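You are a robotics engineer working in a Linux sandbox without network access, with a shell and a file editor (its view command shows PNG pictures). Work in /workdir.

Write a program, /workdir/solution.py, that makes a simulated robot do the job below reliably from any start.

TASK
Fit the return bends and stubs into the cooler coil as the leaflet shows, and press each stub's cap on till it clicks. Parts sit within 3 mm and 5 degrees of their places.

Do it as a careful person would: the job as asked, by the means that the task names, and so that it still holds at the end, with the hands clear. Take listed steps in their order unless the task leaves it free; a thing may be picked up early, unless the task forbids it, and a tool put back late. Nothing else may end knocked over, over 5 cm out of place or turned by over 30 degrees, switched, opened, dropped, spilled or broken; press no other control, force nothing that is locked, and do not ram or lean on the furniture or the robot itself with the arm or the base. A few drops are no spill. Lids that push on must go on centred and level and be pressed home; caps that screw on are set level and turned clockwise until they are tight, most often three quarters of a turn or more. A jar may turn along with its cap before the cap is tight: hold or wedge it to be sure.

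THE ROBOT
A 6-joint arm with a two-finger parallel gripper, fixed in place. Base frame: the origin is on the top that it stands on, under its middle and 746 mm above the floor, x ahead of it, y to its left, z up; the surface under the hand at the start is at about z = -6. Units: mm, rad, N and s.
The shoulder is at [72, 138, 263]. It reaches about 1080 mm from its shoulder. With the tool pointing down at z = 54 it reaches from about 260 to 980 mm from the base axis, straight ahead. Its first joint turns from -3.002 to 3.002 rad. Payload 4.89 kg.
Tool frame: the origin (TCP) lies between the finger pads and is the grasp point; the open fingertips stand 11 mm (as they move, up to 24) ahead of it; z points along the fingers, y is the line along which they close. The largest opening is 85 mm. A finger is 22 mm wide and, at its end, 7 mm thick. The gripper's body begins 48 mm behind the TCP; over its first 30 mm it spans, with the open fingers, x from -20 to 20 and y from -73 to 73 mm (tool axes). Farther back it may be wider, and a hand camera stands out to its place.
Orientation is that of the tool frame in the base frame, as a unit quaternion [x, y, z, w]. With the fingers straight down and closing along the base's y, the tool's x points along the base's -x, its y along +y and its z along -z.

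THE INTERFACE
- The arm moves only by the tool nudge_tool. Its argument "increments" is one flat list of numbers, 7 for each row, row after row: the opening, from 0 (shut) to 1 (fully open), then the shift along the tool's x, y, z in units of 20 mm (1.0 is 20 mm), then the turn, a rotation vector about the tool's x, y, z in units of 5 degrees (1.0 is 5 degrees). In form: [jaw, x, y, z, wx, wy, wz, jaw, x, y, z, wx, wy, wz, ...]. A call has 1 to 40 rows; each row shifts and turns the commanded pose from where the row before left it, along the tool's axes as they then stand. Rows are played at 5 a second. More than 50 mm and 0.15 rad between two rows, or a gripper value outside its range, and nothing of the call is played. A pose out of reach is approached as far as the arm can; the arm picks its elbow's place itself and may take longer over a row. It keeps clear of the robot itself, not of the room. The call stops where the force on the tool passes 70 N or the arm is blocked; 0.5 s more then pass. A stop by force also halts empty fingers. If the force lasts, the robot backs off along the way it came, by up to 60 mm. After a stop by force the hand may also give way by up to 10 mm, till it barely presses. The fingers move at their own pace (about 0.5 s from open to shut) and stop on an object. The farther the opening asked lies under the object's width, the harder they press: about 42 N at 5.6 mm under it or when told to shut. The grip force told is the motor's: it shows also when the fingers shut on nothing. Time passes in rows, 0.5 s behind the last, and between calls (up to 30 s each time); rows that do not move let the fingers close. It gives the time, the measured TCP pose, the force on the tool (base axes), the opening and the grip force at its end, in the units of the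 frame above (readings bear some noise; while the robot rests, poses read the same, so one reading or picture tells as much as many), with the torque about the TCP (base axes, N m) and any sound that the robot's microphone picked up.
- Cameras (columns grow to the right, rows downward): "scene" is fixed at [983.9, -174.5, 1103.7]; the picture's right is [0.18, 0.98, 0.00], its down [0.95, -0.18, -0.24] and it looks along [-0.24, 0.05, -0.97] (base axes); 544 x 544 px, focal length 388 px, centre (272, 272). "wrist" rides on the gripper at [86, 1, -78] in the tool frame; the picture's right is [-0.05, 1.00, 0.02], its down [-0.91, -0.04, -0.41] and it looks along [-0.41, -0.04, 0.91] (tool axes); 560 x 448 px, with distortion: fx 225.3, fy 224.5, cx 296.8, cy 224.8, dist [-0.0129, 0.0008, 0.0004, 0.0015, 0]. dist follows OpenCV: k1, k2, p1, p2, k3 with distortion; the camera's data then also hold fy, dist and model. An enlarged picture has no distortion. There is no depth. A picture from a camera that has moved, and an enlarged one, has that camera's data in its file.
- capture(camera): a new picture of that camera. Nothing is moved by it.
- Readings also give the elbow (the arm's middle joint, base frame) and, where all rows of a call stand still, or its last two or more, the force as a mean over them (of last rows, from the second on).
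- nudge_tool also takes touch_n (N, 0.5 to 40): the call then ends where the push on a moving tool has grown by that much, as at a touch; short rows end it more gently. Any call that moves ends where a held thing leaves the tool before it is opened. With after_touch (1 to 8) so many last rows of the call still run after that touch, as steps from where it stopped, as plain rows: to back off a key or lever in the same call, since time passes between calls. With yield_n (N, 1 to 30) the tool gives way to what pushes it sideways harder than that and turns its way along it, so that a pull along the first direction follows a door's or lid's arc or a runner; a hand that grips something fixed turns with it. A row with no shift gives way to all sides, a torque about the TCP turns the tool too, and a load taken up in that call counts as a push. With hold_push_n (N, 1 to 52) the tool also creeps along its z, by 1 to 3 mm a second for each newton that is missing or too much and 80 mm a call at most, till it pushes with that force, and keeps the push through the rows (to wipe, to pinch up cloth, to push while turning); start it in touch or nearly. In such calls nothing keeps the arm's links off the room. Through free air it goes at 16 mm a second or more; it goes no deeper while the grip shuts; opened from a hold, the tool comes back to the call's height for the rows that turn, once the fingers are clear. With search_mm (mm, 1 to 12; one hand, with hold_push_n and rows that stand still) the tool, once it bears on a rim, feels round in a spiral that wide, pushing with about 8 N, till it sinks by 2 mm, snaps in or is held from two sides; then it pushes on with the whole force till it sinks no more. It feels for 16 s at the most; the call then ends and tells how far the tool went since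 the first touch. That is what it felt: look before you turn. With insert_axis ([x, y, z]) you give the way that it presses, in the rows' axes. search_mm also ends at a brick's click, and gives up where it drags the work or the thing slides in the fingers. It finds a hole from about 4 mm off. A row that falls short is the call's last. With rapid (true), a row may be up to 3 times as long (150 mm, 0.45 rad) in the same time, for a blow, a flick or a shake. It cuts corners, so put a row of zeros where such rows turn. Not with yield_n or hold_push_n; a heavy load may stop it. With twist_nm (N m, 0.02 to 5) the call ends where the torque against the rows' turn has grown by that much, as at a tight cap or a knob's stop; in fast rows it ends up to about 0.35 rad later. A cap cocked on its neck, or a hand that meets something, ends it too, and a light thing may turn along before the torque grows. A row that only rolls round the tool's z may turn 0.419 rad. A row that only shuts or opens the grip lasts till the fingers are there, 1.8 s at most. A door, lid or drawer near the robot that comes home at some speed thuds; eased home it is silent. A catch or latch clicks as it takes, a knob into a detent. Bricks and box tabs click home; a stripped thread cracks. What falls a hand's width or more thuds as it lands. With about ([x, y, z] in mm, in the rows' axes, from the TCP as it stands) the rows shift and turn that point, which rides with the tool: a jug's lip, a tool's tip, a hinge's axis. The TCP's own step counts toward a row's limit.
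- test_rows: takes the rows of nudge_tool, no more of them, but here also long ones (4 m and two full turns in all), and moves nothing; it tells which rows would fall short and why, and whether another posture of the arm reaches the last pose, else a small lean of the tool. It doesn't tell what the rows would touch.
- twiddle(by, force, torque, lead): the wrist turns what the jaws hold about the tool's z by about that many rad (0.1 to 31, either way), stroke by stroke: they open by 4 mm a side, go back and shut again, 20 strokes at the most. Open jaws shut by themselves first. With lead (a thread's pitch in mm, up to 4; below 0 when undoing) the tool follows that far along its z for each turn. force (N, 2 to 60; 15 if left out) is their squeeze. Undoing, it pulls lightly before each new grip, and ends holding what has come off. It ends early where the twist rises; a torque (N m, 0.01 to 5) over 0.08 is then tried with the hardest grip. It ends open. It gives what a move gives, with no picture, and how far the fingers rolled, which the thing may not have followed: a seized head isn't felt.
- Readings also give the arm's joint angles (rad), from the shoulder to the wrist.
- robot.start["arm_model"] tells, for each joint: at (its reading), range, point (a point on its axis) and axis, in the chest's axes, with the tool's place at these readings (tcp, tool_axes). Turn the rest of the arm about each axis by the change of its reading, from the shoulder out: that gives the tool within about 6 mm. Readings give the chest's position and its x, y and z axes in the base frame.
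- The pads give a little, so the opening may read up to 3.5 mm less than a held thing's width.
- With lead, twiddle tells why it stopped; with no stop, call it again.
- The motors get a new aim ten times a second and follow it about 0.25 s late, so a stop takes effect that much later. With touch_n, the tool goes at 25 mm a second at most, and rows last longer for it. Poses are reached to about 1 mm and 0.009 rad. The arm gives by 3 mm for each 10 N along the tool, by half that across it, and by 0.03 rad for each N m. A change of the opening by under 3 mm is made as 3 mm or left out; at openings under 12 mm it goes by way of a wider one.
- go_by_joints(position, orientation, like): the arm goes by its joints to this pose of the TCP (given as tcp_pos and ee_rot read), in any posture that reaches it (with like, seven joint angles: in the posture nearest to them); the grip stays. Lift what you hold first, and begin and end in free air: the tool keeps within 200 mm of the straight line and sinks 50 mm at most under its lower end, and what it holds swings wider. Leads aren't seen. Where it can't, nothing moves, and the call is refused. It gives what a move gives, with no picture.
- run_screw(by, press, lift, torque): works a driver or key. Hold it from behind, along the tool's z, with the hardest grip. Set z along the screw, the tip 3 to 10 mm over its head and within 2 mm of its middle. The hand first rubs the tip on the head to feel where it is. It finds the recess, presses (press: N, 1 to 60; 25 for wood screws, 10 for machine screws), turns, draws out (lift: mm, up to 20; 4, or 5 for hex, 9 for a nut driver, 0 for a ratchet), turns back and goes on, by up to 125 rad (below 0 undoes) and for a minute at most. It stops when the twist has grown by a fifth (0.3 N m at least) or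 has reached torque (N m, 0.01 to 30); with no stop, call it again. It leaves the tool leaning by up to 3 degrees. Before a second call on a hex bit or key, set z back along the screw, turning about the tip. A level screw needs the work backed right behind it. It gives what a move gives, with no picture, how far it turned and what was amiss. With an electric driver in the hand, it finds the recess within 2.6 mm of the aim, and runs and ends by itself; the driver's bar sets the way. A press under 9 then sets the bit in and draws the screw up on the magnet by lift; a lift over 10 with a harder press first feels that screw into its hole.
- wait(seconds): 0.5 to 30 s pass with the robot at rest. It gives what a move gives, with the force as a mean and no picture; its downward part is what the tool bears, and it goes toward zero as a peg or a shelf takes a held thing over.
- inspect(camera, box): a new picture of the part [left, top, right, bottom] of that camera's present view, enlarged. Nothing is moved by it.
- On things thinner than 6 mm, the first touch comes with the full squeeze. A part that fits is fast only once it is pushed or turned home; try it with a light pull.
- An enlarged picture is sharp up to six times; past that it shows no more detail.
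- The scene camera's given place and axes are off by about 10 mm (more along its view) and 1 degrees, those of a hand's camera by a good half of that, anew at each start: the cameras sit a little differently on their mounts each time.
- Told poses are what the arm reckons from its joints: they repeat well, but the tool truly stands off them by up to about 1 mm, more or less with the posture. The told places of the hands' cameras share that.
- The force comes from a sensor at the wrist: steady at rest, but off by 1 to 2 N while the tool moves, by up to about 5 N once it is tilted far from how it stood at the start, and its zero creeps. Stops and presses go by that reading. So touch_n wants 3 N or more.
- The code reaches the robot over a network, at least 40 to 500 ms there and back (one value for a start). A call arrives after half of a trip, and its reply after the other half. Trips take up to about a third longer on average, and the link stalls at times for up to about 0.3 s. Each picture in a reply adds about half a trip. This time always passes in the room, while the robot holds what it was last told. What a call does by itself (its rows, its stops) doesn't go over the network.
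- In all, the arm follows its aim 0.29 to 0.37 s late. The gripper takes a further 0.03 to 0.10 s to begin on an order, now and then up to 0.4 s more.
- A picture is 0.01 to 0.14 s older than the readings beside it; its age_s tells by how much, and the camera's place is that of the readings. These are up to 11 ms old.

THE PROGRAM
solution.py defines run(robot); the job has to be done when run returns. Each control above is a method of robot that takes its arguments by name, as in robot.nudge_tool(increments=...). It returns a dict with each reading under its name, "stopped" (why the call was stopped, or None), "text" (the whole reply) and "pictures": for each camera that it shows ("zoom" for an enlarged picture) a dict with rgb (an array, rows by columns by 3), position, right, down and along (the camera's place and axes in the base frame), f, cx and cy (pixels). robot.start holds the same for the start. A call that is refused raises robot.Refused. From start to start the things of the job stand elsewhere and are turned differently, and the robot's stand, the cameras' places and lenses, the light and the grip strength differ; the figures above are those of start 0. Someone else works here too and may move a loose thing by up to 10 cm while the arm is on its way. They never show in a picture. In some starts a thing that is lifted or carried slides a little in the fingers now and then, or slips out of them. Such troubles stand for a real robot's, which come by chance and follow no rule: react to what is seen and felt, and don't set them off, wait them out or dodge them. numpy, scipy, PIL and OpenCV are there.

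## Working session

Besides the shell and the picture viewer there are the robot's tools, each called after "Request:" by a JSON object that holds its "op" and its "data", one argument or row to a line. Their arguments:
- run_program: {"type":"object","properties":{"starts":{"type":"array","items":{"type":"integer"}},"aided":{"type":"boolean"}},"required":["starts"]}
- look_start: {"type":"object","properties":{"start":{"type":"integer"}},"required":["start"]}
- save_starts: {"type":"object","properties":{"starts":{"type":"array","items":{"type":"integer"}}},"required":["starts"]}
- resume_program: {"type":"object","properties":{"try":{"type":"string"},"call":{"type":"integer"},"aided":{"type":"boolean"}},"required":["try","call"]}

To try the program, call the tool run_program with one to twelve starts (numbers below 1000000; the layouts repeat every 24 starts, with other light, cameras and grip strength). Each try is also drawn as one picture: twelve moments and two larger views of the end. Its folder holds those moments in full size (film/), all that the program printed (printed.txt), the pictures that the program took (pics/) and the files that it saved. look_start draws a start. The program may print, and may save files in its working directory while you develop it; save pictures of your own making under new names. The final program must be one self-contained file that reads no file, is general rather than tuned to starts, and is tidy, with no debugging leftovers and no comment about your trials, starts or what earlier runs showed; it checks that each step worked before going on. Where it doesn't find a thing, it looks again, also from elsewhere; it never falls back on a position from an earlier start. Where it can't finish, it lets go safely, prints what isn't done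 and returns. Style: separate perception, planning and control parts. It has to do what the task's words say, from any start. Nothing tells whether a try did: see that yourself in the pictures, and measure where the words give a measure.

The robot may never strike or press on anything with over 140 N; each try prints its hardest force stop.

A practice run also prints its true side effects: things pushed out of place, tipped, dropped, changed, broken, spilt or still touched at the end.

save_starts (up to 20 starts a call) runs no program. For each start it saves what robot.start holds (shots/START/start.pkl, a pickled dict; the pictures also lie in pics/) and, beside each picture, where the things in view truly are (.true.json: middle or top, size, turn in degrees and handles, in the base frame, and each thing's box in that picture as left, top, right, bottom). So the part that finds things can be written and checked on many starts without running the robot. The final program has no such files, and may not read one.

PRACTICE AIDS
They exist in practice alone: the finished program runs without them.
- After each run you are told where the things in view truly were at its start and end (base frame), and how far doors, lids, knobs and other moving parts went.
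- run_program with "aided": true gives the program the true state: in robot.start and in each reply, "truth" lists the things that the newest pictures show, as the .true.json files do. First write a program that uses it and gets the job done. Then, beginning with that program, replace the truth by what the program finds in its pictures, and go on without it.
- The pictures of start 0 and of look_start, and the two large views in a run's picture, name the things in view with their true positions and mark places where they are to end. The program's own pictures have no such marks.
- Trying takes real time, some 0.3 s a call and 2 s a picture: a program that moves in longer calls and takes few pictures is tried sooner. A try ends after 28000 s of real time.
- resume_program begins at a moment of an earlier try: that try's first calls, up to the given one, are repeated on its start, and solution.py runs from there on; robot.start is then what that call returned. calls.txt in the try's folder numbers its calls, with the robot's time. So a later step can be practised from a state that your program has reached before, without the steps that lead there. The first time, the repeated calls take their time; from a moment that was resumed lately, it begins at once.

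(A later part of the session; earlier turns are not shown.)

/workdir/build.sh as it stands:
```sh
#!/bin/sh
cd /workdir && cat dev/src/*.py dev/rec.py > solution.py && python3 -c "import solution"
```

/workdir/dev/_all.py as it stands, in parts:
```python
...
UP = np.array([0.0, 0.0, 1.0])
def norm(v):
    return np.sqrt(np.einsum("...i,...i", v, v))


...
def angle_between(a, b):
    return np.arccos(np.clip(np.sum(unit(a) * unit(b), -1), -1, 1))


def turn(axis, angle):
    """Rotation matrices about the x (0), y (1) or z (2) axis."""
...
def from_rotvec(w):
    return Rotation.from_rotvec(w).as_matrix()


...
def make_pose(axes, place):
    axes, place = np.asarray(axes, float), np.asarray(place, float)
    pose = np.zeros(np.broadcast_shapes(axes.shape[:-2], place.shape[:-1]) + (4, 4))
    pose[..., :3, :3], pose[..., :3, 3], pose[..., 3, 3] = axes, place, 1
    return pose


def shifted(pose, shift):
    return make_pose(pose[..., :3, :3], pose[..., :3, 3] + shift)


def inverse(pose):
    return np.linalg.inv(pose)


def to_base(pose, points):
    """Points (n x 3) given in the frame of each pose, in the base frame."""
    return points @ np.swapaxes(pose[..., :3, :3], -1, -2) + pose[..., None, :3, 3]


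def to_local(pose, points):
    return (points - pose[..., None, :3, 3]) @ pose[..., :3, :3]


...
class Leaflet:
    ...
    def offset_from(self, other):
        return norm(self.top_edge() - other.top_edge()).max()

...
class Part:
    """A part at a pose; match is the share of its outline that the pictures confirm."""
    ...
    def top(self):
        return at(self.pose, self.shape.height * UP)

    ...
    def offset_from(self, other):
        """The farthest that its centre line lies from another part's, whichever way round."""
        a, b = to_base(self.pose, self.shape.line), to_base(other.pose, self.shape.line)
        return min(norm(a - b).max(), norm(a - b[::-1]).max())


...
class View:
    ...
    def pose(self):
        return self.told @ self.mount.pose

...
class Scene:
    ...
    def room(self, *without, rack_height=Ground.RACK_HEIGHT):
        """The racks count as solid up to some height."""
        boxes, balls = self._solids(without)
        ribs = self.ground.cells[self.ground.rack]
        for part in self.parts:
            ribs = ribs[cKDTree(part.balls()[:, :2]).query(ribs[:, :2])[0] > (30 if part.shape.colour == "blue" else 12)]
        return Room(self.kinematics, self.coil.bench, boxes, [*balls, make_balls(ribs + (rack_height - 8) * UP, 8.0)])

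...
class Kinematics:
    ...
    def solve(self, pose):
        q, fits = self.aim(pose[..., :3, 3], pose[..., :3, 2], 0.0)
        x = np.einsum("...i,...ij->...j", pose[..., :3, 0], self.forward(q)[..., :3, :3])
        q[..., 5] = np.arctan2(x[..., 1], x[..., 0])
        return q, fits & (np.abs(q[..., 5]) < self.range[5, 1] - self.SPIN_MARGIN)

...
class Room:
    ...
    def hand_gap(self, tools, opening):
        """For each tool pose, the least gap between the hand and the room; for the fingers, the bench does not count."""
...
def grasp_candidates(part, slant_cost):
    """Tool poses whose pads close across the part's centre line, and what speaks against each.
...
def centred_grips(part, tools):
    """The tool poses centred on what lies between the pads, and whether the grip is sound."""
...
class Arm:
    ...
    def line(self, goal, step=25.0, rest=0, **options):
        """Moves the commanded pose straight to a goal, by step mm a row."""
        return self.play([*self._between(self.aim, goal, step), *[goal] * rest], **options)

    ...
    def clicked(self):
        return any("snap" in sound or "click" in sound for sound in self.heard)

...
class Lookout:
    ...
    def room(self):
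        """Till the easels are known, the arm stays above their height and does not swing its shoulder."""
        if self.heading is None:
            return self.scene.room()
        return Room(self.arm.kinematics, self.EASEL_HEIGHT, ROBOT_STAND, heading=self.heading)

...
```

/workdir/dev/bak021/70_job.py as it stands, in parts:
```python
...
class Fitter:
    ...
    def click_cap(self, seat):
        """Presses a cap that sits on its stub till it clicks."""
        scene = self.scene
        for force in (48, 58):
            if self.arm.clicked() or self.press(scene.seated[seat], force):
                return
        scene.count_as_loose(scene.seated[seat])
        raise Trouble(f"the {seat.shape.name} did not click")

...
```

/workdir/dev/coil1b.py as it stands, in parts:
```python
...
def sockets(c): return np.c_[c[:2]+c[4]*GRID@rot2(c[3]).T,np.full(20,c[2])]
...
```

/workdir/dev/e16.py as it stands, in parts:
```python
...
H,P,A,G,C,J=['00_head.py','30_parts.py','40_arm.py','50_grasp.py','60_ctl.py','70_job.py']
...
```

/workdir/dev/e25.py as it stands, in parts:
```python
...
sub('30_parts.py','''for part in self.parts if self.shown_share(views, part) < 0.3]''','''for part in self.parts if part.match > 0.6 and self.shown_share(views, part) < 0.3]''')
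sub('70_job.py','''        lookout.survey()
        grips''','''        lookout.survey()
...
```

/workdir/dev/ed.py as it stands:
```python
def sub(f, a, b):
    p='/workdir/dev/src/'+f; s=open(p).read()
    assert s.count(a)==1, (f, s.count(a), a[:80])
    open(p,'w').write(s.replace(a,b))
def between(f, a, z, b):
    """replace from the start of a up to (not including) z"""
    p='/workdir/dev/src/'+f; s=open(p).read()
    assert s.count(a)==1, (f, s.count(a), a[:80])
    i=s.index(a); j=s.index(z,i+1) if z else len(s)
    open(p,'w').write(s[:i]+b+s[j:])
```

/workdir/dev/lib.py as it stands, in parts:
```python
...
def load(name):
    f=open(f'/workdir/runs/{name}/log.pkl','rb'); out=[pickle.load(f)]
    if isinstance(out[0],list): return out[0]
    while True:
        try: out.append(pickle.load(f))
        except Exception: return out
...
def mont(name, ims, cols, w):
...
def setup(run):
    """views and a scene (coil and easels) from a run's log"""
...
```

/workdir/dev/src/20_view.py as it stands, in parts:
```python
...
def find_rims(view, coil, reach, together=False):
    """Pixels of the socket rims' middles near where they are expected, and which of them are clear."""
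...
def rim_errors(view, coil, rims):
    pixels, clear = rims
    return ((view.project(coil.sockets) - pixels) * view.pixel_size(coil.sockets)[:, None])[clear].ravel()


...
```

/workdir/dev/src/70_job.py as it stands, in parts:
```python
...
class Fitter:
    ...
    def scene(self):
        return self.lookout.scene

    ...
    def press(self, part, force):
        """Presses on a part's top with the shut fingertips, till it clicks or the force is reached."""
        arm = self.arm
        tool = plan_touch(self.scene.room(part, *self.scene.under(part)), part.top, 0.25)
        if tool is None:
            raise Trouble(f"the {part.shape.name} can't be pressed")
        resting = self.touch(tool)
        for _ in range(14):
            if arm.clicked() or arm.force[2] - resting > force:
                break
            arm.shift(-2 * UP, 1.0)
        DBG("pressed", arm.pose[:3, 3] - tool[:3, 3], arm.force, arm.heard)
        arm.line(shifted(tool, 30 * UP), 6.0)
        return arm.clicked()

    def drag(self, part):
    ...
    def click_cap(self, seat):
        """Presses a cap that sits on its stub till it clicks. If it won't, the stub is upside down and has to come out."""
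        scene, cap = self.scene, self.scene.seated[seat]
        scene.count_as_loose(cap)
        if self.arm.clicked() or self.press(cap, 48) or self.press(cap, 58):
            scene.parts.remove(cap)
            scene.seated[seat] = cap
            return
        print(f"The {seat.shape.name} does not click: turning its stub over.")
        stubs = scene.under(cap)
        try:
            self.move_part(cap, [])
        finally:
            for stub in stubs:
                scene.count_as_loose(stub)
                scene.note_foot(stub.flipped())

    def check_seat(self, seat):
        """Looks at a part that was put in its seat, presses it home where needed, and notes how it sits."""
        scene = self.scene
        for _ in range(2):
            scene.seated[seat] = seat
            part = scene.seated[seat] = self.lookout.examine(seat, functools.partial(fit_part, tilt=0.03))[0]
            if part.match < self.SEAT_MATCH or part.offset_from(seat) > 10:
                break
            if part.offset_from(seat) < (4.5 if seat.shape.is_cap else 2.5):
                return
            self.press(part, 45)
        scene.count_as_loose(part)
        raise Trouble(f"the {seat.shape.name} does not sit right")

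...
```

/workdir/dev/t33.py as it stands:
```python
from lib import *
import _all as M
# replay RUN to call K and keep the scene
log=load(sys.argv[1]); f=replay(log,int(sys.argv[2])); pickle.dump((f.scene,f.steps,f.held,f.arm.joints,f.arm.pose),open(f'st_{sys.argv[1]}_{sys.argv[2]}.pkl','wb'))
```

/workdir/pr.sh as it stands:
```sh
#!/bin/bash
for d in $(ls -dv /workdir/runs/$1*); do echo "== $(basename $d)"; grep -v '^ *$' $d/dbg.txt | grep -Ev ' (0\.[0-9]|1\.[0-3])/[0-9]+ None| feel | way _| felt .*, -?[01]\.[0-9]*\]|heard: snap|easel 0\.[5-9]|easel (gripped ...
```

```bash
cd /workdir/dev; sed -n '/^def find_rims(/,/^def fit_coil_and_mount/p' src/20_view.py; cat > t41.py <<'E'
from lib import *
for run in sys.argv[1:]:
    log=V=None; log,V,sc=setup(run); k=int(re.findall(r'#(\d+) calibrated',open(f'/workdir/runs/{run}/dbg.txt').read())[-1]); ks=[i for i in V if i<=k][-7:]
    m=V[k].mount; print(run,sc.coil.values,m.error)
    for i in ks+([352,356,374,378,458,462] if '137' in run else []):
        v=V[i]; r=find_rims(v,sc.coil,4,False); e=rim_errors(v,sc.coil,r); print(i,int(norm(v.eye-sc.coil.values[:3])),r[1].sum(),np.percentile(np.abs(e),[50,80]) if len(e) else 0)
print({k:v for k,v in log[i][2]['pictures']['zoom'].items() if k!='rgb'},log[i-1][2].get('ee_rot'))
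E
OMP_NUM_THREADS=1 python t41.py 024_start137
```

```text
def find_rims(view, coil, reach, together=False):
    """Pixels of the socket rims' middles near where they are expected, and which of them are clear."""
    cell, blur = (0.6, 1.3) if together else (0.25, 0.45)
    responses = rim_responses(view, coil.sockets, Coil.MOUTH_RADIUS * coil.scale, reach, blur, cell)
    if together:
        responses[:] = responses.mean(0)
    shifts = np.array([[*peak_of(r) * cell, 0] for r in responses])
    pixels = view.project(coil.sockets + shifts)
    strength = responses.max((1, 2))
    clear = view.contains(pixels, 20) & (together | (strength > max(0.08, 0.45 * np.median(strength))))
    return pixels, clear


def find_rims_afresh(view, coil):
    """Like find_rims, for a camera that may be off by more than half a pitch."""
    quality, seen = find_coil(view, coil.values[2])
    if quality < 0.55 or norm(seen.sockets - coil.sockets).max() > 80:
        return view.project(coil.sockets), np.zeros(len(Coil.GRID), bool)
    return find_rims(view, seen, 14, True)


def rim_errors(view, coil, rims):
    pixels, clear = rims
    return ((view.project(coil.sockets) - pixels) * view.pixel_size(coil.sockets)[:, None])[clear].ravel()


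def fit_coil_and_mount(views, coil):
024_start137 [643.95 -16.75  79.63   2.39  46.7 ] [-0.16  1.23  0.3   1.19  0.71 -0.07]
44 419 20 [0.19 0.35]
47 258 20 [0.19 0.35]
50 167 17 [0.25 0.41]
53 256 18 [0.13 0.21]
56 168 18 [0.15 0.25]
59 261 19 [0.11 0.37]
62 199 17 [0.34 0.46]
352 197 5 [0.34 0.45]
356 275 6 [1.08 1.68]
374 244 6 [0.72 1.19]
378 226 5 [0.51 0.84]
458 265 10 [1.01 1.54]
462 198 5 [0.28 0.37]
{'position': array([590.7, -48.4, 267.5]), 'right': array([0.31, 0.94, 0.16]), 'down': array([ 0.77, -0.34,  0.54]), 'along': array([ 0.56, -0.04, -0.83]), 'f': 732.5, 'cx': 7.3, 'cy': 327.5, 'age_s': 0.043} [0.193, 0.979, 0.052, 0.049]
```

```bash
cd /workdir/dev && cat > e27.py <<'E'
from ed import *
sub('70_job.py','''till it clicks or the force is reached."""''','''till it clicks or the force is reached; gives the top's height."""''')
sub('70_job.py','''        arm.line(shifted(tool, 30 * UP), 6.0)
        return arm.clicked()
''','''        height = part.top[2] + arm.pose[2, 3] - tool[2, 3]
        arm.line(shifted(tool, 30 * UP), 6.0)
        return height
''')
sub('70_job.py','''        if self.arm.clicked() or self.press(cap, 48) or self.press(cap, 58):
''','''        for force in (48, 58):
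            if not self.arm.clicked():
                self.press(cap, force)
        if self.arm.clicked():
''')
sub('70_job.py','''            if part.match < self.SEAT_MATCH or part.offset_from(seat) > 10:
                break
            if part.offset_from(seat) < (4.5 if seat.shape.is_cap else 2.5):
                return
            self.press(part, 45)
''','''            offset = part.offset_from(seat)
            if part.match < self.SEAT_MATCH or offset > 10:
                break
            if offset < (4.5 if seat.shape.is_cap else 2.5):
                return
            if abs(self.press(part, 45) - seat.top[2]) < 2 and offset < 6:
                scene.seated[seat] = Part(seat.shape, seat.pose)
                return
''')
E
python e27.py; cd ..; ./build.sh; rm -rf runs/023*; grep -h pressed runs/024*/dbg.txt | cut -c1-80 | head -12
```

```text
#632 pressed [1.65, -0.35, -1.52] [-3.5, 1.7, 24.3] ['heard: snap']
#685 pressed [0.05, -0.35, -1.71] [-3.1, 1.4, 14.7] ['heard: snap']
#646 pressed [0.16, -0.91, -0.34] [-1.1, 4.9, 26.5] ['heard: snap']
#694 pressed [0.95, -0.89, -0.42] [-1.8, 1.3, 22.7] ['heard: snap']
#1684 pressed [1.55, -0.54, -0.74] [-2.0, 0.9, 22.1] ['heard: snap']
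#1732 pressed [0.73, -0.43, -0.98] [-4.7, 2.7, 28.9] ['heard: snap']
#597 pressed [0.23, -0.62, -1.11] [-1.1, 0.6, 12.5] ['heard: snap']
#648 pressed [0.73, -0.8, -1.25] [-2.6, 0.0, 18.2] ['heard: snap']
#747 pressed [-0.26, -0.06, -1.06] [-0.7, 1.3, 14.6] ['heard: snap']
#795 pressed [1.54, -0.85, -1.52] [-1.7, 1.1, 19.7] ['heard: snap']
#703 pressed [0.55, -0.14, -1.86] [-0.7, 1.1, 15.9] ['heard: snap']
#743 pressed [0.79, -0.69, -1.13] [-1.1, 0.1, 14.6] ['heard: snap']
```

Request:
{"op": "run_program", "data": {
  "starts": [130,136,144,145,147,148,149,150,151,152,157,158],
  "aided": true
}}

```text
start 130: the program ran to its end; ended at 1224 s after 720 calls; force stops 0; side effects: none; picture: runs/025_start130/film.png
truly, at the start (base frame, mm): long return bend middle [438.0, 32.0, 18.0], turned 13.0 degrees; short return bend middle [898.0, -145.0, 18.0], turned -46.0 degrees; short return bend middle [718.0, -339.0, 21.0], turned 55.0 degrees; short return bend middle [811.0, -516.0, 18.0], turned 48.0 degrees; long return bend middle [456.0, -91.0, 18.0], turned -16.0 degrees; short return bend middle [682.0, -253.0, 18.0], turned 45.0 degrees; short return bend middle [674.0, 53.0, 18.0], turned 174.0 degrees; short return bend middle [595.0, -281.0, 18.0], turned 33.0 degrees; long return bend middle [289.0, -28.0, 18.0], turned 98.0 degrees; short copper stub middle [572.0, 118.0, 20.0], turned 18.0 degrees; long copper stub middle [365.0, 229.0, 39.0], turned -120.0 degrees; red stub cap middle [485.0, -193.0, 0.0], turned 9.0 degrees; blue stub cap middle [524.0, -252.0, 0.0], turned -121.0 degrees; bend rack middle [414.0, 180.0, 0.0], turned 135.0 degrees; coil leaflet middle [365.0, -349.0, 126.0], turned 134.0 degrees
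truly, at the end (base frame, mm): long return bend middle [638.0, -166.0, 95.0], turned -91.0 degrees; short return bend middle [592.0, -49.0, 95.0], turned 43.0 degrees; short return bend middle [688.0, -151.0, 95.0], turned -136.0 degrees; short return bend middle [559.0, -15.0, 95.0], turned -136.0 degrees; long return bend middle [640.0, -100.0, 95.0], turned -1.0 degrees; short return bend middle [691.0, -52.0, 95.0], turned -47.0 degrees; short return bend middle [525.0, -81.0, 95.0], turned 133.0 degrees; short return bend middle [589.0, -148.0, 95.0], turned -47.0 degrees; long return bend middle [642.0, -34.0, 95.0], turned 89.0 degrees; short copper stub middle [739.0, -103.0, 98.0], turned 2.0 degrees; long copper stub middle [611.0, 33.0, 112.0], turned -150.0 degrees; red stub cap middle [739.0, -103.0, 122.0], turned -21.0 degrees; blue stub cap middle [611.0, 33.0, 150.0], turned -107.0 degrees

start 136: the program ran to its end; ended at 1166 s after 763 calls; force stops 0; side effects: none; picture: runs/025_start136/film.png
truly, at the start (base frame, mm): long return bend middle [1026.0, 187.0, 23.0], turned -25.0 degrees; short return bend middle [362.0, 17.0, 23.0], turned -155.0 degrees; short return bend middle [306.0, -53.0, 23.0], turned -53.0 degrees; short return bend middle [366.0, -204.0, 28.0], turned -17.0 degrees; long return bend middle [467.0, 19.0, 23.0], turned -78.0 degrees; short return bend middle [194.0, -127.0, 23.0], turned -131.0 degrees; short return bend middle [631.0, -208.0, 23.0], turned -138.0 degrees; short return bend middle [370.0, -369.0, 23.0], turned 36.0 degrees; long return bend middle [793.0, 225.0, 23.0], turned 44.0 degrees; short copper stub middle [803.0, -40.0, 26.0], turned 43.0 degrees; long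 copper stub middle [918.0, 154.0, 45.0], turned -8.0 degrees; red stub cap middle [592.0, 208.0, 4.0], turned 112.0 degrees; blue stub cap middle [734.0, 245.0, 4.0], turned 166.0 degrees; coil leaflet middle [421.0, 278.0, 135.0], turned 37.0 degrees
truly, at the end (base frame, mm): long return bend middle [549.0, -39.0, 104.0], turned -7.0 degrees; short return bend middle [648.0, 72.0, 104.0], turned -141.0 degrees; short return bend middle [571.0, 11.0, 104.0], turned 39.0 degrees; short return bend middle [713.0, 30.0, 104.0], turned -51.0 degrees; long return bend middle [686.0, -53.0, 104.0], turned -6.0 degrees; short return bend middle [663.0, -103.0, 104.0], turned 39.0 degrees; short return bend middle [561.0, -92.0, 104.0], turned -51.0 degrees; short return bend middle [675.0, 0.0, 104.0], turned 129.0 degrees; long return bend middle [618.0, -46.0, 104.0], turned -96.0 degrees; short copper stub middle [607.0, -149.0, 107.0], turned 43.0 degrees; long copper stub middle [759.0, -26.0, 121.0], turned -24.0 degrees; red stub cap middle [607.0, -149.0, 132.0], turned 50.0 degrees; blue stub cap middle [759.0, -26.0, 161.0], turned 135.0 degrees

start 144: the program ran to its end; ended at 1018 s after 733 calls; force stops 0; side effects: none; picture: runs/025_start144/film.png
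truly, at the start (base frame, mm): long return bend middle [769.0, 356.0, 22.0], turned 146.0 degrees; short return bend middle [299.0, -38.0, 22.0], turned -105.0 degrees; short return bend middle [489.0, 82.0, 22.0], turned -120.0 degrees; short return bend middle [396.0, -382.0, 22.0], turned -4.0 degrees; long return bend middle [353.0, -49.0, 22.0], turned -95.0 degrees; short return bend middle [899.0, 357.0, 22.0], turned 95.0 degrees; short return bend middle [510.0, -322.0, 22.0], turned 49.0 degrees; short return bend middle [633.0, -207.0, 22.0], turned 20.0 degrees; long return bend middle [835.0, -25.0, 22.0], turned -122.0 degrees; short copper stub middle [965.0, 69.0, 24.0], turned -166.0 degrees; long copper stub middle [915.0, 216.0, 45.0], turned -154.0 degrees; red stub cap middle [678.0, 291.0, 2.0], turned 164.0 degrees; blue stub cap middle [587.0, 150.0, 2.0], turned 162.0 degrees; coil leaflet middle [431.0, 279.0, 130.0], turned 46.0 degrees
truly, at the end (base frame, mm): long return bend middle [629.0, -29.0, 107.0], turned 85.0 degrees; short return bend middle [678.0, -87.0, 107.0], turned 41.0 degrees; short return bend middle [687.0, 20.0, 107.0], turned 130.0 degrees; short return bend middle [579.0, 30.0, 107.0], turned 41.0 degrees; long return bend middle [556.0, -23.0, 107.0], turned -5.0 degrees; short return bend middle [657.0, 95.0, 107.0], turned 40.0 degrees; short return bend middle [726.0, 53.0, 107.0], turned 130.0 degrees; short return bend middle [570.0, -79.0, 107.0], turned -50.0 degrees; long return bend middle [700.0, -35.0, 107.0], turned 175.0 degrees; short copper stub middle [620.0, -137.0, 109.0], turned 180.0 degrees; long copper stub middle [776.0, -5.0, 125.0], turned -169.0 degrees; red stub cap middle [620.0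, -137.0, 136.0], turned 118.0 degrees; blue stub cap middle [776.0, -5.0, 167.0], turned 176.0 degrees

start 145: the program ran to its end; ended at 1133 s after 770 calls; force stops 0; side effects: none; picture: runs/025_start145/film.png
truly, at the start (base frame, mm): long return bend middle [914.0, -132.0, 33.0], turned -3.0 degrees; short return bend middle [602.0, -537.0, 28.0], turned 55.0 degrees; short return bend middle [459.0, -209.0, 28.0], turned -159.0 degrees; short return bend middle [350.0, -197.0, 28.0], turned 166.0 degrees; long return bend middle [918.0, 103.0, 28.0], turned -89.0 degrees; short return bend middle [511.0, -582.0, 33.0], turned -138.0 degrees; short return bend middle [325.0, -535.0, 28.0], turned 100.0 degrees; short return bend middle [263.0, -349.0, 28.0], turned -16.0 degrees; long return bend middle [865.0, -274.0, 28.0], turned 27.0 degrees; short copper stub middle [1070.0, -39.0, 31.0], turned 103.0 degrees; long copper stub middle [983.0, -3.0, 51.0], turned -155.0 degrees; red stub cap middle [777.0, -103.0, 8.0], turned 88.0 degrees; blue stub cap middle [644.0, -119.0, 8.0], turned -50.0 degrees; coil leaflet middle [523.0, 88.0, 125.0], turned 55.0 degrees; bend rack middle [501.0, -458.0, 9.0], turned 42.0 degrees
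truly, at the end (base frame, mm): long return bend middle [680.0, -269.0, 112.0], turned 87.0 degrees; short return bend middle [623.0, -320.0, 112.0], turned 132.0 degrees; short return bend middle [774.0, -184.0, 112.0], turned 132.0 degrees; short return bend middle [628.0, -212.0, 112.0], turned -138.0 degrees; long return bend middle [608.0, -265.0, 112.0], turned -3.0 degrees; short return bend middle [736.0, -218.0, 112.0], turned -49.0 degrees; short return bend middle [731.0, -325.0, 112.0], turned -138.0 degrees; short return bend middle [704.0, -144.0, 112.0], turned 42.0 degrees; long return bend middle [752.0, -272.0, 112.0], turned -3.0 degrees; short copper stub middle [674.0, -377.0, 115.0], turned 50.0 degrees; long copper stub middle [825.0, -240.0, 130.0], turned -170.0 degrees; red stub cap middle [674.0, -377.0, 141.0], turned 60.0 degrees; blue stub cap middle [825.0, -240.0, 172.0], turned -21.0 degrees

start 147: the program ran to its end; ended at 1353 s after 762 calls; force stops 0; side effects: none; picture: runs/025_start147/film.png
truly, at the start (base frame, mm): long return bend middle [491.0, -100.0, 20.0], turned -67.0 degrees; short return bend middle [722.0, -674.0, 25.0], turned -155.0 degrees; short return bend middle [742.0, -793.0, 20.0], turned 176.0 degrees; short return bend middle [498.0, -791.0, 20.0], turned 4.0 degrees; long return bend middle [816.0, -67.0, 20.0], turned -113.0 degrees; short return bend middle [504.0, -728.0, 20.0], turned -132.0 degrees; short return bend middle [516.0, -396.0, 20.0], turned 107.0 degrees; short return bend middle [516.0, -583.0, 20.0], turned 86.0 degrees; long return bend middle [799.0, -400.0, 20.0], turned -104.0 degrees; short copper stub middle [805.0, 57.0, 22.0], turned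 -140.0 degrees; long copper stub middle [687.0, -29.0, 42.0], turned -137.0 degrees; red stub cap middle [527.0, -310.0, 1.0], turned -7.0 degrees; blue stub cap middle [458.0, -247.0, 1.0], turned 54.0 degrees; coil leaflet middle [313.0, -293.0, 131.0], turned 87.0 degrees
truly, at the end (base frame, mm): long return bend middle [720.0, -371.0, 99.0], turned 43.0 degrees; short return bend middle [599.0, -414.0, 99.0], turned 88.0 degrees; short return bend middle [742.0, -420.0, 99.0], turned 87.0 degrees; short return bend middle [667.0, -489.0, 99.0], turned -2.0 degrees; long return bend middle [671.0, -417.0, 99.0], turned 132.0 degrees; short return bend middle [603.0, -318.0, 99.0], turned -92.0 degrees; short return bend middle [676.0, -297.0, 99.0], turned 177.0 degrees; short return bend middle [673.0, -345.0, 99.0], turned 177.0 degrees; long return bend middle [620.0, -463.0, 99.0], turned -138.0 degrees; short copper stub middle [739.0, -492.0, 102.0], turned 175.0 degrees; long copper stub middle [748.0, -301.0, 116.0], turned -153.0 degrees; red stub cap middle [739.0, -492.0, 127.0], turned -52.0 degrees; blue stub cap middle [748.0, -301.0, 155.0], turned 68.0 degrees

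start 148: the program ran to its end; ended at 921 s after 650 calls; force stops 0; side effects: none; picture: runs/025_start148/film.png
truly, at the start (base frame, mm): long return bend middle [437.0, -140.0, 24.0], turned 59.0 degrees; short return bend middle [881.0, -402.0, 27.0], turned 92.0 degrees; short return bend middle [896.0, -510.0, 24.0], turned -79.0 degrees; short return bend middle [686.0, -366.0, 24.0], turned -90.0 degrees; long return bend middle [368.0, 10.0, 24.0], turned 39.0 degrees; short return bend middle [957.0, -232.0, 24.0], turned 144.0 degrees; short return bend middle [849.0, -128.0, 24.0], turned -104.0 degrees; short return bend middle [795.0, -378.0, 29.0], turned 27.0 degrees; long return bend middle [423.0, 307.0, 24.0], turned 86.0 degrees; short copper stub middle [353.0, 181.0, 27.0], turned -82.0 degrees; long copper stub middle [447.0, 173.0, 46.0], turned 139.0 degrees; red stub cap middle [509.0, -196.0, 6.0], turned -43.0 degrees; blue stub cap middle [373.0, -179.0, 6.0], turned 144.0 degrees; bend rack middle [490.0, 130.0, 6.0], turned 135.0 degrees
truly, at the end (base frame, mm): long return bend middle [660.0, -122.0, 104.0], turned 175.0 degrees; short return bend middle [584.0, -30.0, 104.0], turned -140.0 degrees; short return bend middle [544.0, -94.0, 104.0], turned -50.0 degrees; short return bend middle [707.0, -177.0, 104.0], turned 40.0 degrees; long return bend middle [667.0, -54.0, 104.0], turned -95.0 degrees; short return bend middle [716.0, -76.0, 104.0], turned 130.0 degrees; short return bend middle [606.0, -168.0, 104.0], turned -50.0 degrees; short return bend middle [615.0, -67.0, 104.0], turned 40.0 degrees; long return bend middle [655.0, -189.0, 104.0], turned -95.0 degrees; short copper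 stub middle [762.0, -131.0, 106.0], turned -112.0 degrees; long copper stub middle [639.0, 16.0, 121.0], turned 122.0 degrees; red stub cap middle [762.0, -131.0, 131.0], turned 88.0 degrees; blue stub cap middle [639.0, 16.0, 160.0], turned -96.0 degrees

start 149: the program ran to its end; ended at 1241 s after 775 calls; force stops 0; side effects: none; picture: runs/025_start149/film.png
truly, at the start (base frame, mm): long return bend middle [839.0, 84.0, 20.0], turned -82.0 degrees; short return bend middle [427.0, -322.0, 21.0], turned 110.0 degrees; short return bend middle [486.0, -288.0, 21.0], turned 107.0 degrees; short return bend middle [567.0, -592.0, 21.0], turned -148.0 degrees; long return bend middle [865.0, -125.0, 25.0], turned 130.0 degrees; short return bend middle [645.0, -521.0, 21.0], turned 58.0 degrees; short return bend middle [820.0, -329.0, 21.0], turned 62.0 degrees; short return bend middle [475.0, -648.0, 21.0], turned 13.0 degrees; long return bend middle [950.0, -151.0, 25.0], turned -94.0 degrees; short copper stub middle [900.0, -233.0, 23.0], turned -106.0 degrees; long copper stub middle [970.0, -35.0, 42.0], turned 148.0 degrees; red stub cap middle [668.0, -109.0, 2.0], turned 160.0 degrees; blue stub cap middle [1056.0, 22.0, 2.0], turned 155.0 degrees; bend rack middle [509.0, -477.0, 3.0], turned 43.0 degrees; coil leaflet middle [528.0, 52.0, 121.0], turned 44.0 degrees
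truly, at the end (base frame, mm): long return bend middle [686.0, -285.0, 99.0], turned -92.0 degrees; short return bend middle [707.0, -167.0, 99.0], turned -137.0 degrees; short return bend middle [634.0, -334.0, 99.0], turned 133.0 degrees; short return bend middle [773.0, -203.0, 99.0], turned -47.0 degrees; long return bend middle [619.0, -282.0, 99.0], turned 178.0 degrees; short return bend middle [738.0, -236.0, 99.0], turned 133.0 degrees; short return bend middle [638.0, -232.0, 99.0], turned -136.0 degrees; short return bend middle [735.0, -337.0, 99.0], turned 43.0 degrees; long return bend middle [753.0, -287.0, 99.0], turned -2.0 degrees; short copper stub middle [683.0, -386.0, 102.0], turned 179.0 degrees; long copper stub middle [822.0, -256.0, 116.0], turned 134.0 degrees; red stub cap middle [683.0, -386.0, 127.0], turned 161.0 degrees; blue stub cap middle [822.0, -256.0, 155.0], turned 140.0 degrees

start 150: the program ran to its end; ended at 1353 s after 720 calls; force stops 0; side effects: none; picture: runs/025_start150/film.png
truly, at the start (base frame, mm): long return bend middle [951.0, 117.0, 18.0], turned -140.0 degrees; short return bend middle [483.0, -276.0, 18.0], turned 72.0 degrees; short return bend middle [359.0, -8.0, 18.0], turned 64.0 degrees; short return bend middle [480.0, -138.0, 23.0], turned 66.0 degrees; long return bend middle [730.0, 402.0, 18.0], turned 44.0 degrees; short return bend middle [265.0, -155.0, 21.0], turned 10.0 degrees; short return bend middle [509.0, 106.0, 18.0], turned 134.0 degrees; short return bend middle [334.0, -291.0, 18.0], turned -94.0 degrees; long return bend middle [992.0, 336.0, 18.0], turned 113.0 degrees; short copper stub middle [878.0, 241.0, 26.0], turned 154.0 degrees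; long copper stub middle [850.0, 178.0, 40.0], turned -167.0 degrees; red stub cap middle [518.0, 164.0, 0.0], turned -43.0 degrees; blue stub cap middle [735.0, 345.0, 0.0], turned 126.0 degrees; coil leaflet middle [396.0, 291.0, 132.0], turned 28.0 degrees
truly, at the end (base frame, mm): long return bend middle [679.0, 8.0, 95.0], turned 176.0 degrees; short return bend middle [665.0, 59.0, 95.0], turned 132.0 degrees; short return bend middle [567.0, 65.0, 95.0], turned 42.0 degrees; short return bend middle [636.0, 126.0, 95.0], turned -138.0 degrees; long return bend middle [547.0, 17.0, 95.0], turned -4.0 degrees; short return bend middle [659.0, -40.0, 95.0], turned -139.0 degrees; short return bend middle [560.0, -33.0, 95.0], turned 131.0 degrees; short return bend middle [700.0, 89.0, 95.0], turned -49.0 degrees; long return bend middle [613.0, 12.0, 95.0], turned -94.0 degrees; short copper stub middle [606.0, -86.0, 98.0], turned 62.0 degrees; long copper stub middle [746.0, 37.0, 112.0], turned 178.0 degrees; red stub cap middle [606.0, -86.0, 122.0], turned -55.0 degrees; blue stub cap middle [746.0, 37.0, 150.0], turned 141.0 degrees

start 151: the program ran to its end; ended at 1317 s after 888 calls; force stops 0; side effects: none; picture: runs/025_start151/film.png
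truly, at the start (base frame, mm): long return bend middle [484.0, 39.0, 17.0], turned 43.0 degrees; short return bend middle [222.0, -322.0, 17.0], turned -63.0 degrees; short return bend middle [198.0, -177.0, 17.0], turned 147.0 degrees; short return bend middle [668.0, -179.0, 17.0], turned 17.0 degrees; long return bend middle [989.0, 193.0, 17.0], turned -76.0 degrees; short return bend middle [344.0, -75.0, 17.0], turned 60.0 degrees; short return bend middle [401.0, 21.0, 17.0], turned 124.0 degrees; short return bend middle [320.0, -35.0, 17.0], turned 50.0 degrees; long return bend middle [571.0, 141.0, 17.0], turned 166.0 degrees; short copper stub middle [870.0, 326.0, 20.0], turned -44.0 degrees; long copper stub middle [864.0, 113.0, 39.0], turned -161.0 degrees; red stub cap middle [636.0, 182.0, -1.0], turned 132.0 degrees; blue stub cap middle [502.0, 100.0, -1.0], turned -64.0 degrees; coil leaflet middle [343.0, 213.0, 129.0], turned 49.0 degrees; bend rack middle [789.0, 127.0, 0.0], turned 6.0 degrees
truly, at the end (base frame, mm): long return bend middle [507.0, -76.0, 95.0], turned -6.0 degrees; short return bend middle [664.0, -8.0, 95.0], turned 129.0 degrees; short return bend middle [618.0, -136.0, 95.0], turned 39.0 degrees; short return bend middle [518.0, -127.0, 95.0], turned -51.0 degrees; long return bend middle [573.0, -82.0, 95.0], turned -96.0 degrees; short return bend middle [601.0, 32.0, 95.0], turned 39.0 degrees; short return bend middle [628.0, -37.0, 95.0], turned 129.0 degrees; short return bend middle [528.0, -27.0, 95.0], turned 39.0 degrees; long return bend middle [639.0, -89.0, 95.0], turned 174.0 degrees; short copper stub middle [563.0, -181.0, 98.0], turned -89.0 degrees; long copper stub middle [709.0, -62.0, 112.0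], turned -177.0 degrees; red stub cap middle [563.0, -181.0, 122.0], turned 102.0 degrees; blue stub cap middle [709.0, -62.0, 150.0], turned -80.0 degrees

start 152: the program ran to its end; ended at 1852 s after 1060 calls; force stops 0; side effects: coil bend3 on the floor; picture: runs/025_start152/film.png
truly, at the start (base frame, mm): long return bend middle [570.0, -511.0, 25.0], turned 56.0 degrees; short return bend middle [-123.0, -625.0, 25.0], turned -100.0 degrees; short return bend middle [156.0, -475.0, 25.0], turned -68.0 degrees; short return bend middle [307.0, -780.0, 25.0], turned 27.0 degrees; long return bend middle [575.0, -730.0, 30.0], turned -54.0 degrees; short return bend middle [43.0, -489.0, 25.0], turned 22.0 degrees; short return bend middle [57.0, -790.0, 25.0], turned -165.0 degrees; short return bend middle [-14.0, -464.0, 25.0], turned 86.0 degrees; long return bend middle [485.0, -736.0, 25.0], turned -114.0 degrees; short copper stub middle [802.0, -668.0, 28.0], turned 92.0 degrees; long copper stub middle [697.0, -695.0, 47.0], turned 135.0 degrees; red stub cap middle [400.0, -529.0, 7.0], turned -33.0 degrees; blue stub cap middle [329.0, -526.0, 7.0], turned 171.0 degrees; die set leaflet middle [353.0, 100.0, 131.0], turned 146.0 degrees
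truly, at the end (base frame, mm): long return bend middle [322.0, -651.0, 103.0], turned 45.0 degrees; short return bend middle [415.0, -580.0, 103.0], turned 0.0 degrees; short return bend middle [392.0, -650.0, 103.0], turned -90.0 degrees; long return bend middle [275.0, -604.0, 103.0], turned -44.0 degrees; short return bend middle [439.0, -650.0, 103.0], turned 91.0 degrees; short return bend middle [252.0, -651.0, 103.0], turned -89.0 degrees; short return bend middle [321.0, -581.0, 103.0], turned -179.0 degrees; long return bend middle [369.0, -697.0, 103.0], turned -45.0 degrees; short copper stub middle [252.0, -721.0, 105.0], turned 144.0 degrees; long copper stub middle [439.0, -720.0, 119.0], turned 106.0 degrees; red stub cap middle [252.0, -721.0, 130.0], turned -33.0 degrees; blue stub cap middle [439.0, -720.0, 158.0], turned -180.0 degrees

start 157: the program ran to its end; ended at 3235 s after 1447 calls; force stops 0; side effects: none; picture: runs/025_start157/film.png
truly, at the start (base frame, mm): long return bend middle [887.0, 249.0, 21.0], turned 179.0 degrees; short return bend middle [689.0, -402.0, 21.0], turned -105.0 degrees; short return bend middle [312.0, -381.0, 21.0], turned -35.0 degrees; short return bend middle [567.0, -236.0, 24.0], turned -1.0 degrees; long return bend middle [702.0, 63.0, 21.0], turned -54.0 degrees; short return bend middle [465.0, -516.0, 21.0], turned -31.0 degrees; short return bend middle [521.0, -569.0, 21.0], turned -92.0 degrees; short return bend middle [477.0, -189.0, 21.0], turned 26.0 degrees; long return bend middle [1067.0, -6.0, 21.0], turned -128.0 degrees; short copper stub middle [683.0, 11.0, 24.0], turned 165.0 degrees; long copper stub middle [982.0, 96.0, 43.0], turned 82.0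 degrees; red stub cap middle [528.0, -127.0, 3.0], turned -135.0 degrees; blue stub cap middle [776.0, 118.0, 3.0], turned -170.0 degrees; coil leaflet middle [488.0, 105.0, 138.0], turned 50.0 degrees; die set leaflet middle [163.0, 415.0, 138.0], turned -135.0 degrees
truly, at the end (base frame, mm): long return bend middle [645.0, -170.0, 101.0], turned -179.0 degrees; short return bend middle [764.0, -219.0, 101.0], turned 46.0 degrees; short return bend middle [662.0, -119.0, 101.0], turned 46.0 degrees; short return bend middle [663.0, -220.0, 101.0], turned -44.0 degrees; long return bend middle [736.0, -169.0, 74.0], turned 0.0 degrees; short return bend middle [796.0, -83.0, 101.0], turned -44.0 degrees; short return bend middle [763.0, -117.0, 101.0], turned -45.0 degrees; short return bend middle [728.0, -50.0, 101.0], turned 46.0 degrees; long return bend middle [781.0, -168.0, 101.0], turned -180.0 degrees; short copper stub middle [715.0, -270.0, 103.0], turned 165.0 degrees; long copper stub middle [848.0, -133.0, 117.0], turned 66.0 degrees; red stub cap middle [715.0, -270.0, 128.0], turned -136.0 degrees; blue stub cap middle [848.0, -133.0, 157.0], turned 171.0 degrees; coil leaflet middle [494.0, 94.0, 138.0], turned 50.0 degrees

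start 158: the program ran to its end; ended at 1133 s after 714 calls; force stops 0; side effects: none; picture: runs/025_start158/film.png
truly, at the start (base frame, mm): long return bend middle [1050.0, 18.0, 21.0], turned -131.0 degrees; short return bend middle [633.0, -500.0, 23.0], turned -159.0 degrees; short return bend middle [499.0, -319.0, 21.0], turned -131.0 degrees; short return bend middle [422.0, -642.0, 21.0], turned -99.0 degrees; long return bend middle [615.0, -191.0, 21.0], turned 170.0 degrees; short return bend middle [593.0, -421.0, 21.0], turned -26.0 degrees; short return bend middle [515.0, -688.0, 21.0], turned 44.0 degrees; short return bend middle [336.0, -484.0, 21.0], turned -99.0 degrees; long return bend middle [825.0, -78.0, 21.0], turned -163.0 degrees; short copper stub middle [880.0, -147.0, 28.0], turned 27.0 degrees; long copper stub middle [1007.0, -112.0, 42.0], turned 68.0 degrees; red stub cap middle [775.0, -145.0, 2.0], turned 139.0 degrees; blue stub cap middle [797.0, -14.0, 2.0], turned -91.0 degrees; die set leaflet middle [257.0, 255.0, 133.0], turned -143.0 degrees
truly, at the end (base frame, mm): long return bend middle [702.0, -339.0, 98.0], turned -93.0 degrees; short return bend middle [754.0, -292.0, 98.0], turned 132.0 degrees; short return bend middle [789.0, -261.0, 98.0], turned -48.0 degrees; short return bend middle [655.0, -287.0, 98.0], turned 42.0 degrees; long return bend middle [768.0, -343.0, 98.0], turned 177.0 degrees; short return bend middle [649.0, -386.0, 98.0], turned -49.0 degrees; short return bend middle [724.0, -224.0, 98.0], turned -138.0 degrees; short return bend middle [749.0, -391.0, 98.0], turned 43.0 degrees; long return bend middle [635.0, -336.0, 98.0], turned 177.0 degrees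; short copper stub middle [696.0, -439.0, 101.0], turned -2.0 degrees; long copper stub middle [836.0, -313.0, 115.0], turned 53.0 degrees; red stub cap middle [696.0, -439.0, 125.0], turned -160.0 degrees; blue stub cap middle [836.0, -313.0, 153.0], turned -136.0 degrees
```

```bash
cd /workdir && ./pr.sh 025_start152 24; ./pr.sh 025_start157 50; grep -c "heard: snap'\]  " runs/025*/dbg.txt | tr '\n' ' ' | sed 's/runs.025_start//g;s/.dbg.txt//g'
```

```text
== 025_start152
#59 shift easel 1 [409.82, 181.65, 0.75, 2.54, 414.15] (array([558.16,  79.7 ,   0.75,   2.54, 414.15]), False)
#147 survey [3, 6, 1, 1, 1, 1]long stub[ 698 -695   44] m0.60 t1
#155 plan long bend [485, -736, 24] 2.0/7 1.8/15
   #265 ['heard: thud'] stopped in row 6: the held thing left the tool [293.7, -757.8, 180.0]
   #266 ['heard: thud, thud']  [293.8, -758.0, 179.8]
#276 rescan [293, -757, 180] [3, 5, 1, 1, 1, 1]long stub[ 698 -695   44] m0.60 t1
#321 plan short bend [-123, -624, 24] 1.4/38 1.2/38
#428 plan short bend [-14, -464, 25] 2.0/30 0.9/30
#452 set down [187.16, -454.69, 25.86]
#538 survey [3, 5, 1, 1, 1, 1]long stub[ 698 -695   45] m0.65 t0
#586 survey [3, 5, 1, 1, 1, 2]long stub[ 698 -695   45] m0.70 t0 blue cap[ 220 -620   13] m0.55 t45
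#634 survey [3, 5, 1, 1, 1, 2]blue cap[ 220 -620   13] m0.55 t45
#682 survey [3, 5, 1, 1, 1, 2]blue cap[ 220 -620   13] m0.53 t45
#730 survey [3, 5, 1, 1, 1, 2]blue cap[ 220 -620   13] m0.53 t45
#778 survey [3, 5, 1, 1, 1, 2]blue cap[ 220 -620   13] m0.53 t45
   #797 [] stopped in row 30: the held thing left the tool [232.2, -500.5, 99.7]
#808 rescan [232, -500, 99] [3, 5, 1, 1, 1, 2]short stub[ 286 -464    6] m0.85 t90 blue cap[ 220 -620   13] m0.53 t45
#820 examined long stub [697.94, -695.57, 46.61] 0.71 tilt 0.48 moved 0.7
#859 examined short stub [287.17, -464.61, 6.59] 0.93 tilt 90.51 moved 0.47
#859 plan short stub [287, -464, 6] None None
#872 set down [295.01, -445.67, 28.15]
#886 examined short stub [298.54, -446.03, 26.41] 0.84 tilt 0.33 moved 6.37
#893 confirm: unseen
#896 confirm: unseen
== 025_start157
#116 survey [3, 6, 1, 1, 1, 1]long stub[981  95  41] m0.64 t0
   #132 [] stopped in row 17: the held thing left the tool [780.7, -167.5, 159.7]
#143 rescan [780, -167, 159] [3, 6, 1, 1, 1, 1]long bend[ 736 -169   73] m0.92 t89 long stub[981  95  41] m0.54 t0
#155 examined long bend [736.12, -169.33, 73.76] 0.9 tilt 90.31 moved 0.88
#155 plan long bend [736, -169, 73] None None
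#155 clearing []
Looking again: the long bend is out of reach.
#165 rescan [736, -169, 73] [3, 6, 1, 1, 1, 1]long bend[ 736 -169   74] m0.98 t89 long stub[981  95  41] m0.54 t0
#177 examined long bend [736.21, -169.36, 73.6] 0.76 tilt 90.35 moved 0.72
#177 plan long bend [736, -169, 73] None None
#177 clearing []
Looking again: the long bend is out of reach.
#188 rescan [736, -169, 74] [3, 6, 1, 1, 1, 1]long bend[ 736 -170   74] m0.95 t89 long stub[981  95  41] m0.54 t0
#200 examined long bend [736.21, -169.31, 73.84] 0.88 tilt 90.95 moved 1.45
#200 plan long bend [736, -169, 73] None None
#200 clearing []
Looking again: the long bend is out of reach.
#211 rescan [736, -170, 74] [3, 6, 1, 1, 1, 1]long bend[ 736 -169   73] m0.91 t90 long stub[981  95  41] m0.54 t0
#219 plan long bend [1067, -5, 20] None None
#237 shift easel 0 [569.51, 34.48, -5.41, 0.87, 455.83] (array([ 5.8259e+02,  1.0619e+02, -5.4100e+00,  3.1000e-01,  4.5583e+02]), True)
#280  felt [0.05, -0.33, 5.7]
#291  felt [0.37, -0.54, -5.71]
#349 examined long bend [736.13, -169.46, 73.56] 0.89 tilt 91.06 moved 0.77
#349 plan long bend [736, -169, 73] None None
#349 clearing []
Looking again: the long bend is out of reach.
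#360 rescan [736, -169, 73] [3, 6, 1, 1, 1, 1]long bend[ 736 -169   74] m0.97 t89 long stub[981  95  41] m0.54 t0
#372 examined long bend [736.01, -169.26, 73.41] 0.87 tilt 90.78 moved 1.44
#372 plan long bend [736, -169, 73] None None
#372 clearing []
Looking again: the long bend is out of reach.
#382 rescan [736, -169, 74] [3, 6, 1, 1, 1, 1]long bend[ 736 -169   74] m0.94 t89 long stub[981  95  41] m0.54 t0
#394 examined long bend [736.16, -169.44, 73.9] 0.83 tilt 91.24 moved 0.94
#394 plan long bend [736, -169, 73] None None
#394 clearing []
Looking again: the long bend is out of reach.
#404 rescan [736, -169, 74] [3, 6, 1, 1, 1, 1]long bend[ 736 -169   73] m0.96 t90 long stub[981  95  41] m0.54 t0
#416 examined long bend [736.26, -169.47, 73.69] 0.81 tilt 90.87 moved 0.36
#416 plan long bend [736, -169, 73] None None
#416 clearing []
Looking again: the long bend is out of reach.
#427 rescan [736, -169, 73] [3, 6, 1, 1, 1, 1]long bend[ 736 -169   74] m0.90 t89 long stub[981  95  41] m0.54 t0
#439 examined long bend [736.44, -169.57, 73.47] 0.85 tilt 90.75 moved 1.01
#439 plan long bend [736, -169, 73] None None
#439 clearing []
Looking again: the long bend is out of reach.
#449 rescan [736, -169, 74] [3, 6, 1, 1, 1, 1]long bend[ 736 -169   73] m0.95 t89 long stub[981  95  41] m0.54 t0
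#461 examined long bend [736.4, -169.42, 73.65] 0.88 tilt 90.58 moved 0.8
#461 plan long bend [736, -169, 73] None None
#461 clearing []
130:2 136:2 144:2 145:2 147:2 148:2 149:2 150:2 151:2 152:2 157:2 158:2 
```

```bash
cd /workdir/dev && (OMP_NUM_THREADS=1 python t33.py 025_start157 155 & OMP_NUM_THREADS=1 python t33.py 025_start152 264; wait) | tail -2; cat > t42.py <<'E'
from lib import *
import _all; _all.DBG=print
sc,steps,held,q,pose=pickle.load(open('st_025_start152_264.pkl','rb')); log=load('025_start152')
rows=np.reshape(log[265][1]['increments'],(-1,7)); P=pose.copy(); out=[to_local(sc.coil.pose,P[None,:3,3])[0].astype(int).tolist()]
for r in rows: P=P@make_pose(from_rotvec(r[4:]*np.radians(5)),r[1:4]*20); out.append(to_local(sc.coil.pose,P[None,:3,3])[0].astype(int).tolist())
print(out); ims=[log[k][2]['pictures']['zoom']['rgb'] for k in range(245,265) if log[k][0]=='inspect'][-4::3]
log=None; log=load('025_start157'); ims+=[log[k][2]['pictures']['zoom']['rgb'] for k in (146,150,154)]
mont('s1',ims,5,300)
sc,steps,held,q,pose=pickle.load(open('st_025_start157_155.pkl','rb')); p=[p for p in sc.parts if p.tilt>1][0]; print(inverse(sc.coil.pose)@p.pose,sc.coil.plate,p.foot)
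E
OMP_NUM_THREADS=1 python t42.py
```

```text
Looking again: the long bend is out of reach.
replayed to 156
[[-42, -132, 1], [-42, -132, 23], [-42, -132, 46], [-42, -132, 68], [-42, -132, 91], [-50, -111, 90], [-55, -100, 90], [-62, -88, 90], [-68, -79, 90], [-75, -70, 89], [-81, -61, 88], [-86, -49, 88], [-89, -40, 88], [-90, -29, 88], [-91, -6, 88], [-92, -3, 88], [-92, -3, 84]]
[[  0.7   -0.01  -0.72  10.93]
 [ -0.72   0.    -0.7    1.27]
 [  0.01   1.    -0.01 -11.89]
 [  0.     0.     0.     1.  ]] 66.65189387492403 65.88831337045289
```

View /workdir/v/s1.png

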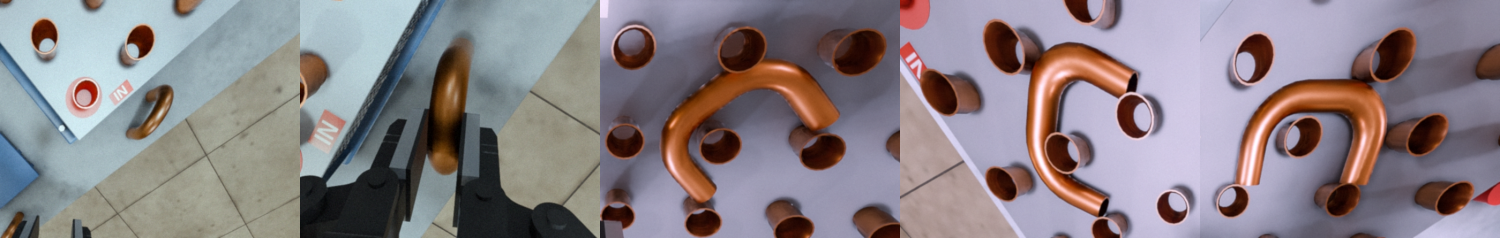

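```bash
cd /workdir/dev && cat > t43.py <<'E'
from lib import *
import _all as M; M.DBG=print
sc,steps,held,q,pose=pickle.load(open('st_025_start157_155.pkl','rb')); part=[p for p in sc.parts if p.tilt>1][0]; room=sc.room(part)
def best(part):
    picks,costs=grasp_candidates(part,0); picks=picks[(room.hand_gap(picks,2*part.shape.radius+3)>-2)]; picks=picks[sc.kinematics.solve(picks)[1]]
    if not len(picks): return None
    r=[centred_grips(part,picks[i:i+200]) for i in range(0,len(picks),200)]; tools=np.vstack([t[s] for t,s in r])
    if not len(tools): return None
    return [(play,round(float(g.max()),1),int(np.degrees(angle_between(tools[g.argmax(),:3,2],-UP)))) for play in (12,8,5,3) for g in [room.hand_gap(tools,2*part.shape.radius+play)]]
print(best(part))
rng=np.random.default_rng(0); n=0
while n<14:
    sh=[sc.kit.long_bend,sc.kit.short_bend,sc.kit.long_bend,sc.kit.short_bend,sc.kit.short_stub,sc.kit.red_cap,sc.kit.blue_cap][n%7]
    up=n%7==6
    p=Part(sh,sc.coil.pose@make_pose(turn(2,rng.uniform(0,7))@turn(0,0 if up else np.pi/2),[*rng.uniform(-25,25,2),-20*sc.coil.scale+sh.radius*(not up)]))
    if cKDTree(sc.coil.sockets[:,:2]).query(to_base(p.pose,sh.skin)[:,:2])[0].min()<9.3*sc.coil.scale: continue
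    n+=1; print(sh.name,best(p),flush=True)
E
OMP_NUM_THREADS=1 python t43.py; grep -n JAW_PLAY src/*.py | cut -c1-170
```

```text
[(12, -3.0, 24), (8, -2.2, 24), (5, -1.6, 23), (3, -0.9, 23)]
long bend [(12, 3.3, 7), (8, 2.6, 30), (5, 2.2, 7), (3, 2.3, 15)]
short bend [(12, -2.1, 23), (8, -1.2, 23), (5, -0.5, 23), (3, 0.1, 23)]
long bend [(12, 1.5, 15), (8, 1.2, 15), (5, 1.5, 15), (3, 1.7, 15)]
short bend [(12, 2.9, 7), (8, 2.5, 0), (5, 2.0, 7), (3, 1.7, 7)]
short stub [(12, 0.3, 15), (8, 1.2, 15), (5, 1.5, 15), (3, 1.7, 15)]
red cap [(12, 0.9, 23), (8, 0.1, 23), (5, 0.2, 30), (3, 0.5, 30)]
blue cap [(12, 8.4, 0), (8, 7.0, 0), (5, 5.9, 7), (3, 5.1, 7)]
long bend [(12, 2.2, 7), (8, 1.6, 15), (5, 1.4, 15), (3, 2.1, 15)]
short bend [(12, -1.7, 26), (8, -1.0, 26), (5, -0.4, 26), (3, -0.1, 26)]
long bend [(12, 2.8, 7), (8, 2.0, 7), (5, 1.8, 15), (3, 1.9, 15)]
short bend [(12, 0.9, 15), (8, 1.4, 7), (5, 2.1, 7), (3, 2.5, 7)]
short stub [(12, 1.2, 15), (8, 1.6, 15), (5, 1.9, 15), (3, 2.4, 15)]
red cap [(12, 1.6, 15), (8, 2.0, 15), (5, 2.4, 15), (3, 2.8, 15)]
blue cap [(12, 2.3, 15), (8, 3.3, 0), (5, 2.9, 0), (3, 2.5, 7)]
src/50_grasp.py:3:JAW_PLAY = 12.0
src/50_grasp.py:44:    return np.all(np.abs(points - [0, 0, fingertip(2 * shape.radius) - 19]) < [11, shape.radius + JAW_PLAY, 19], -1)
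src/50_grasp.py:62:    for box in gripper_boxes(thickness)[2:] + hand_boxes(thickness + JAW_PLAY):
src/50_grasp.py:99:    opening = 2 * part.shape.radius + JAW_PLAY
src/50_grasp.py:136:    costs += crampedness(room, tools, 2 * held.shape.radius + JAW_PLAY)
src/50_grasp.py:178:    return np.minimum(np.min([crampedness(room, one, 2 * shape.radius + JAW_PLAY) for one in tools], 0), 3)
src/70_job.py:328:        arm.jaw = 2 * part.shape.radius + JAW_PLAY
src/70_job.py:372:        arm, opening = self.arm, 2 * self.held.shape.radius + JAW_PLAY
src/70_job.py:572:        arm.grip(min(max(arm.jaw, arm.opening + JAW_PLAY if arm.jaw == 0 else 0), FULL_OPENING))
```

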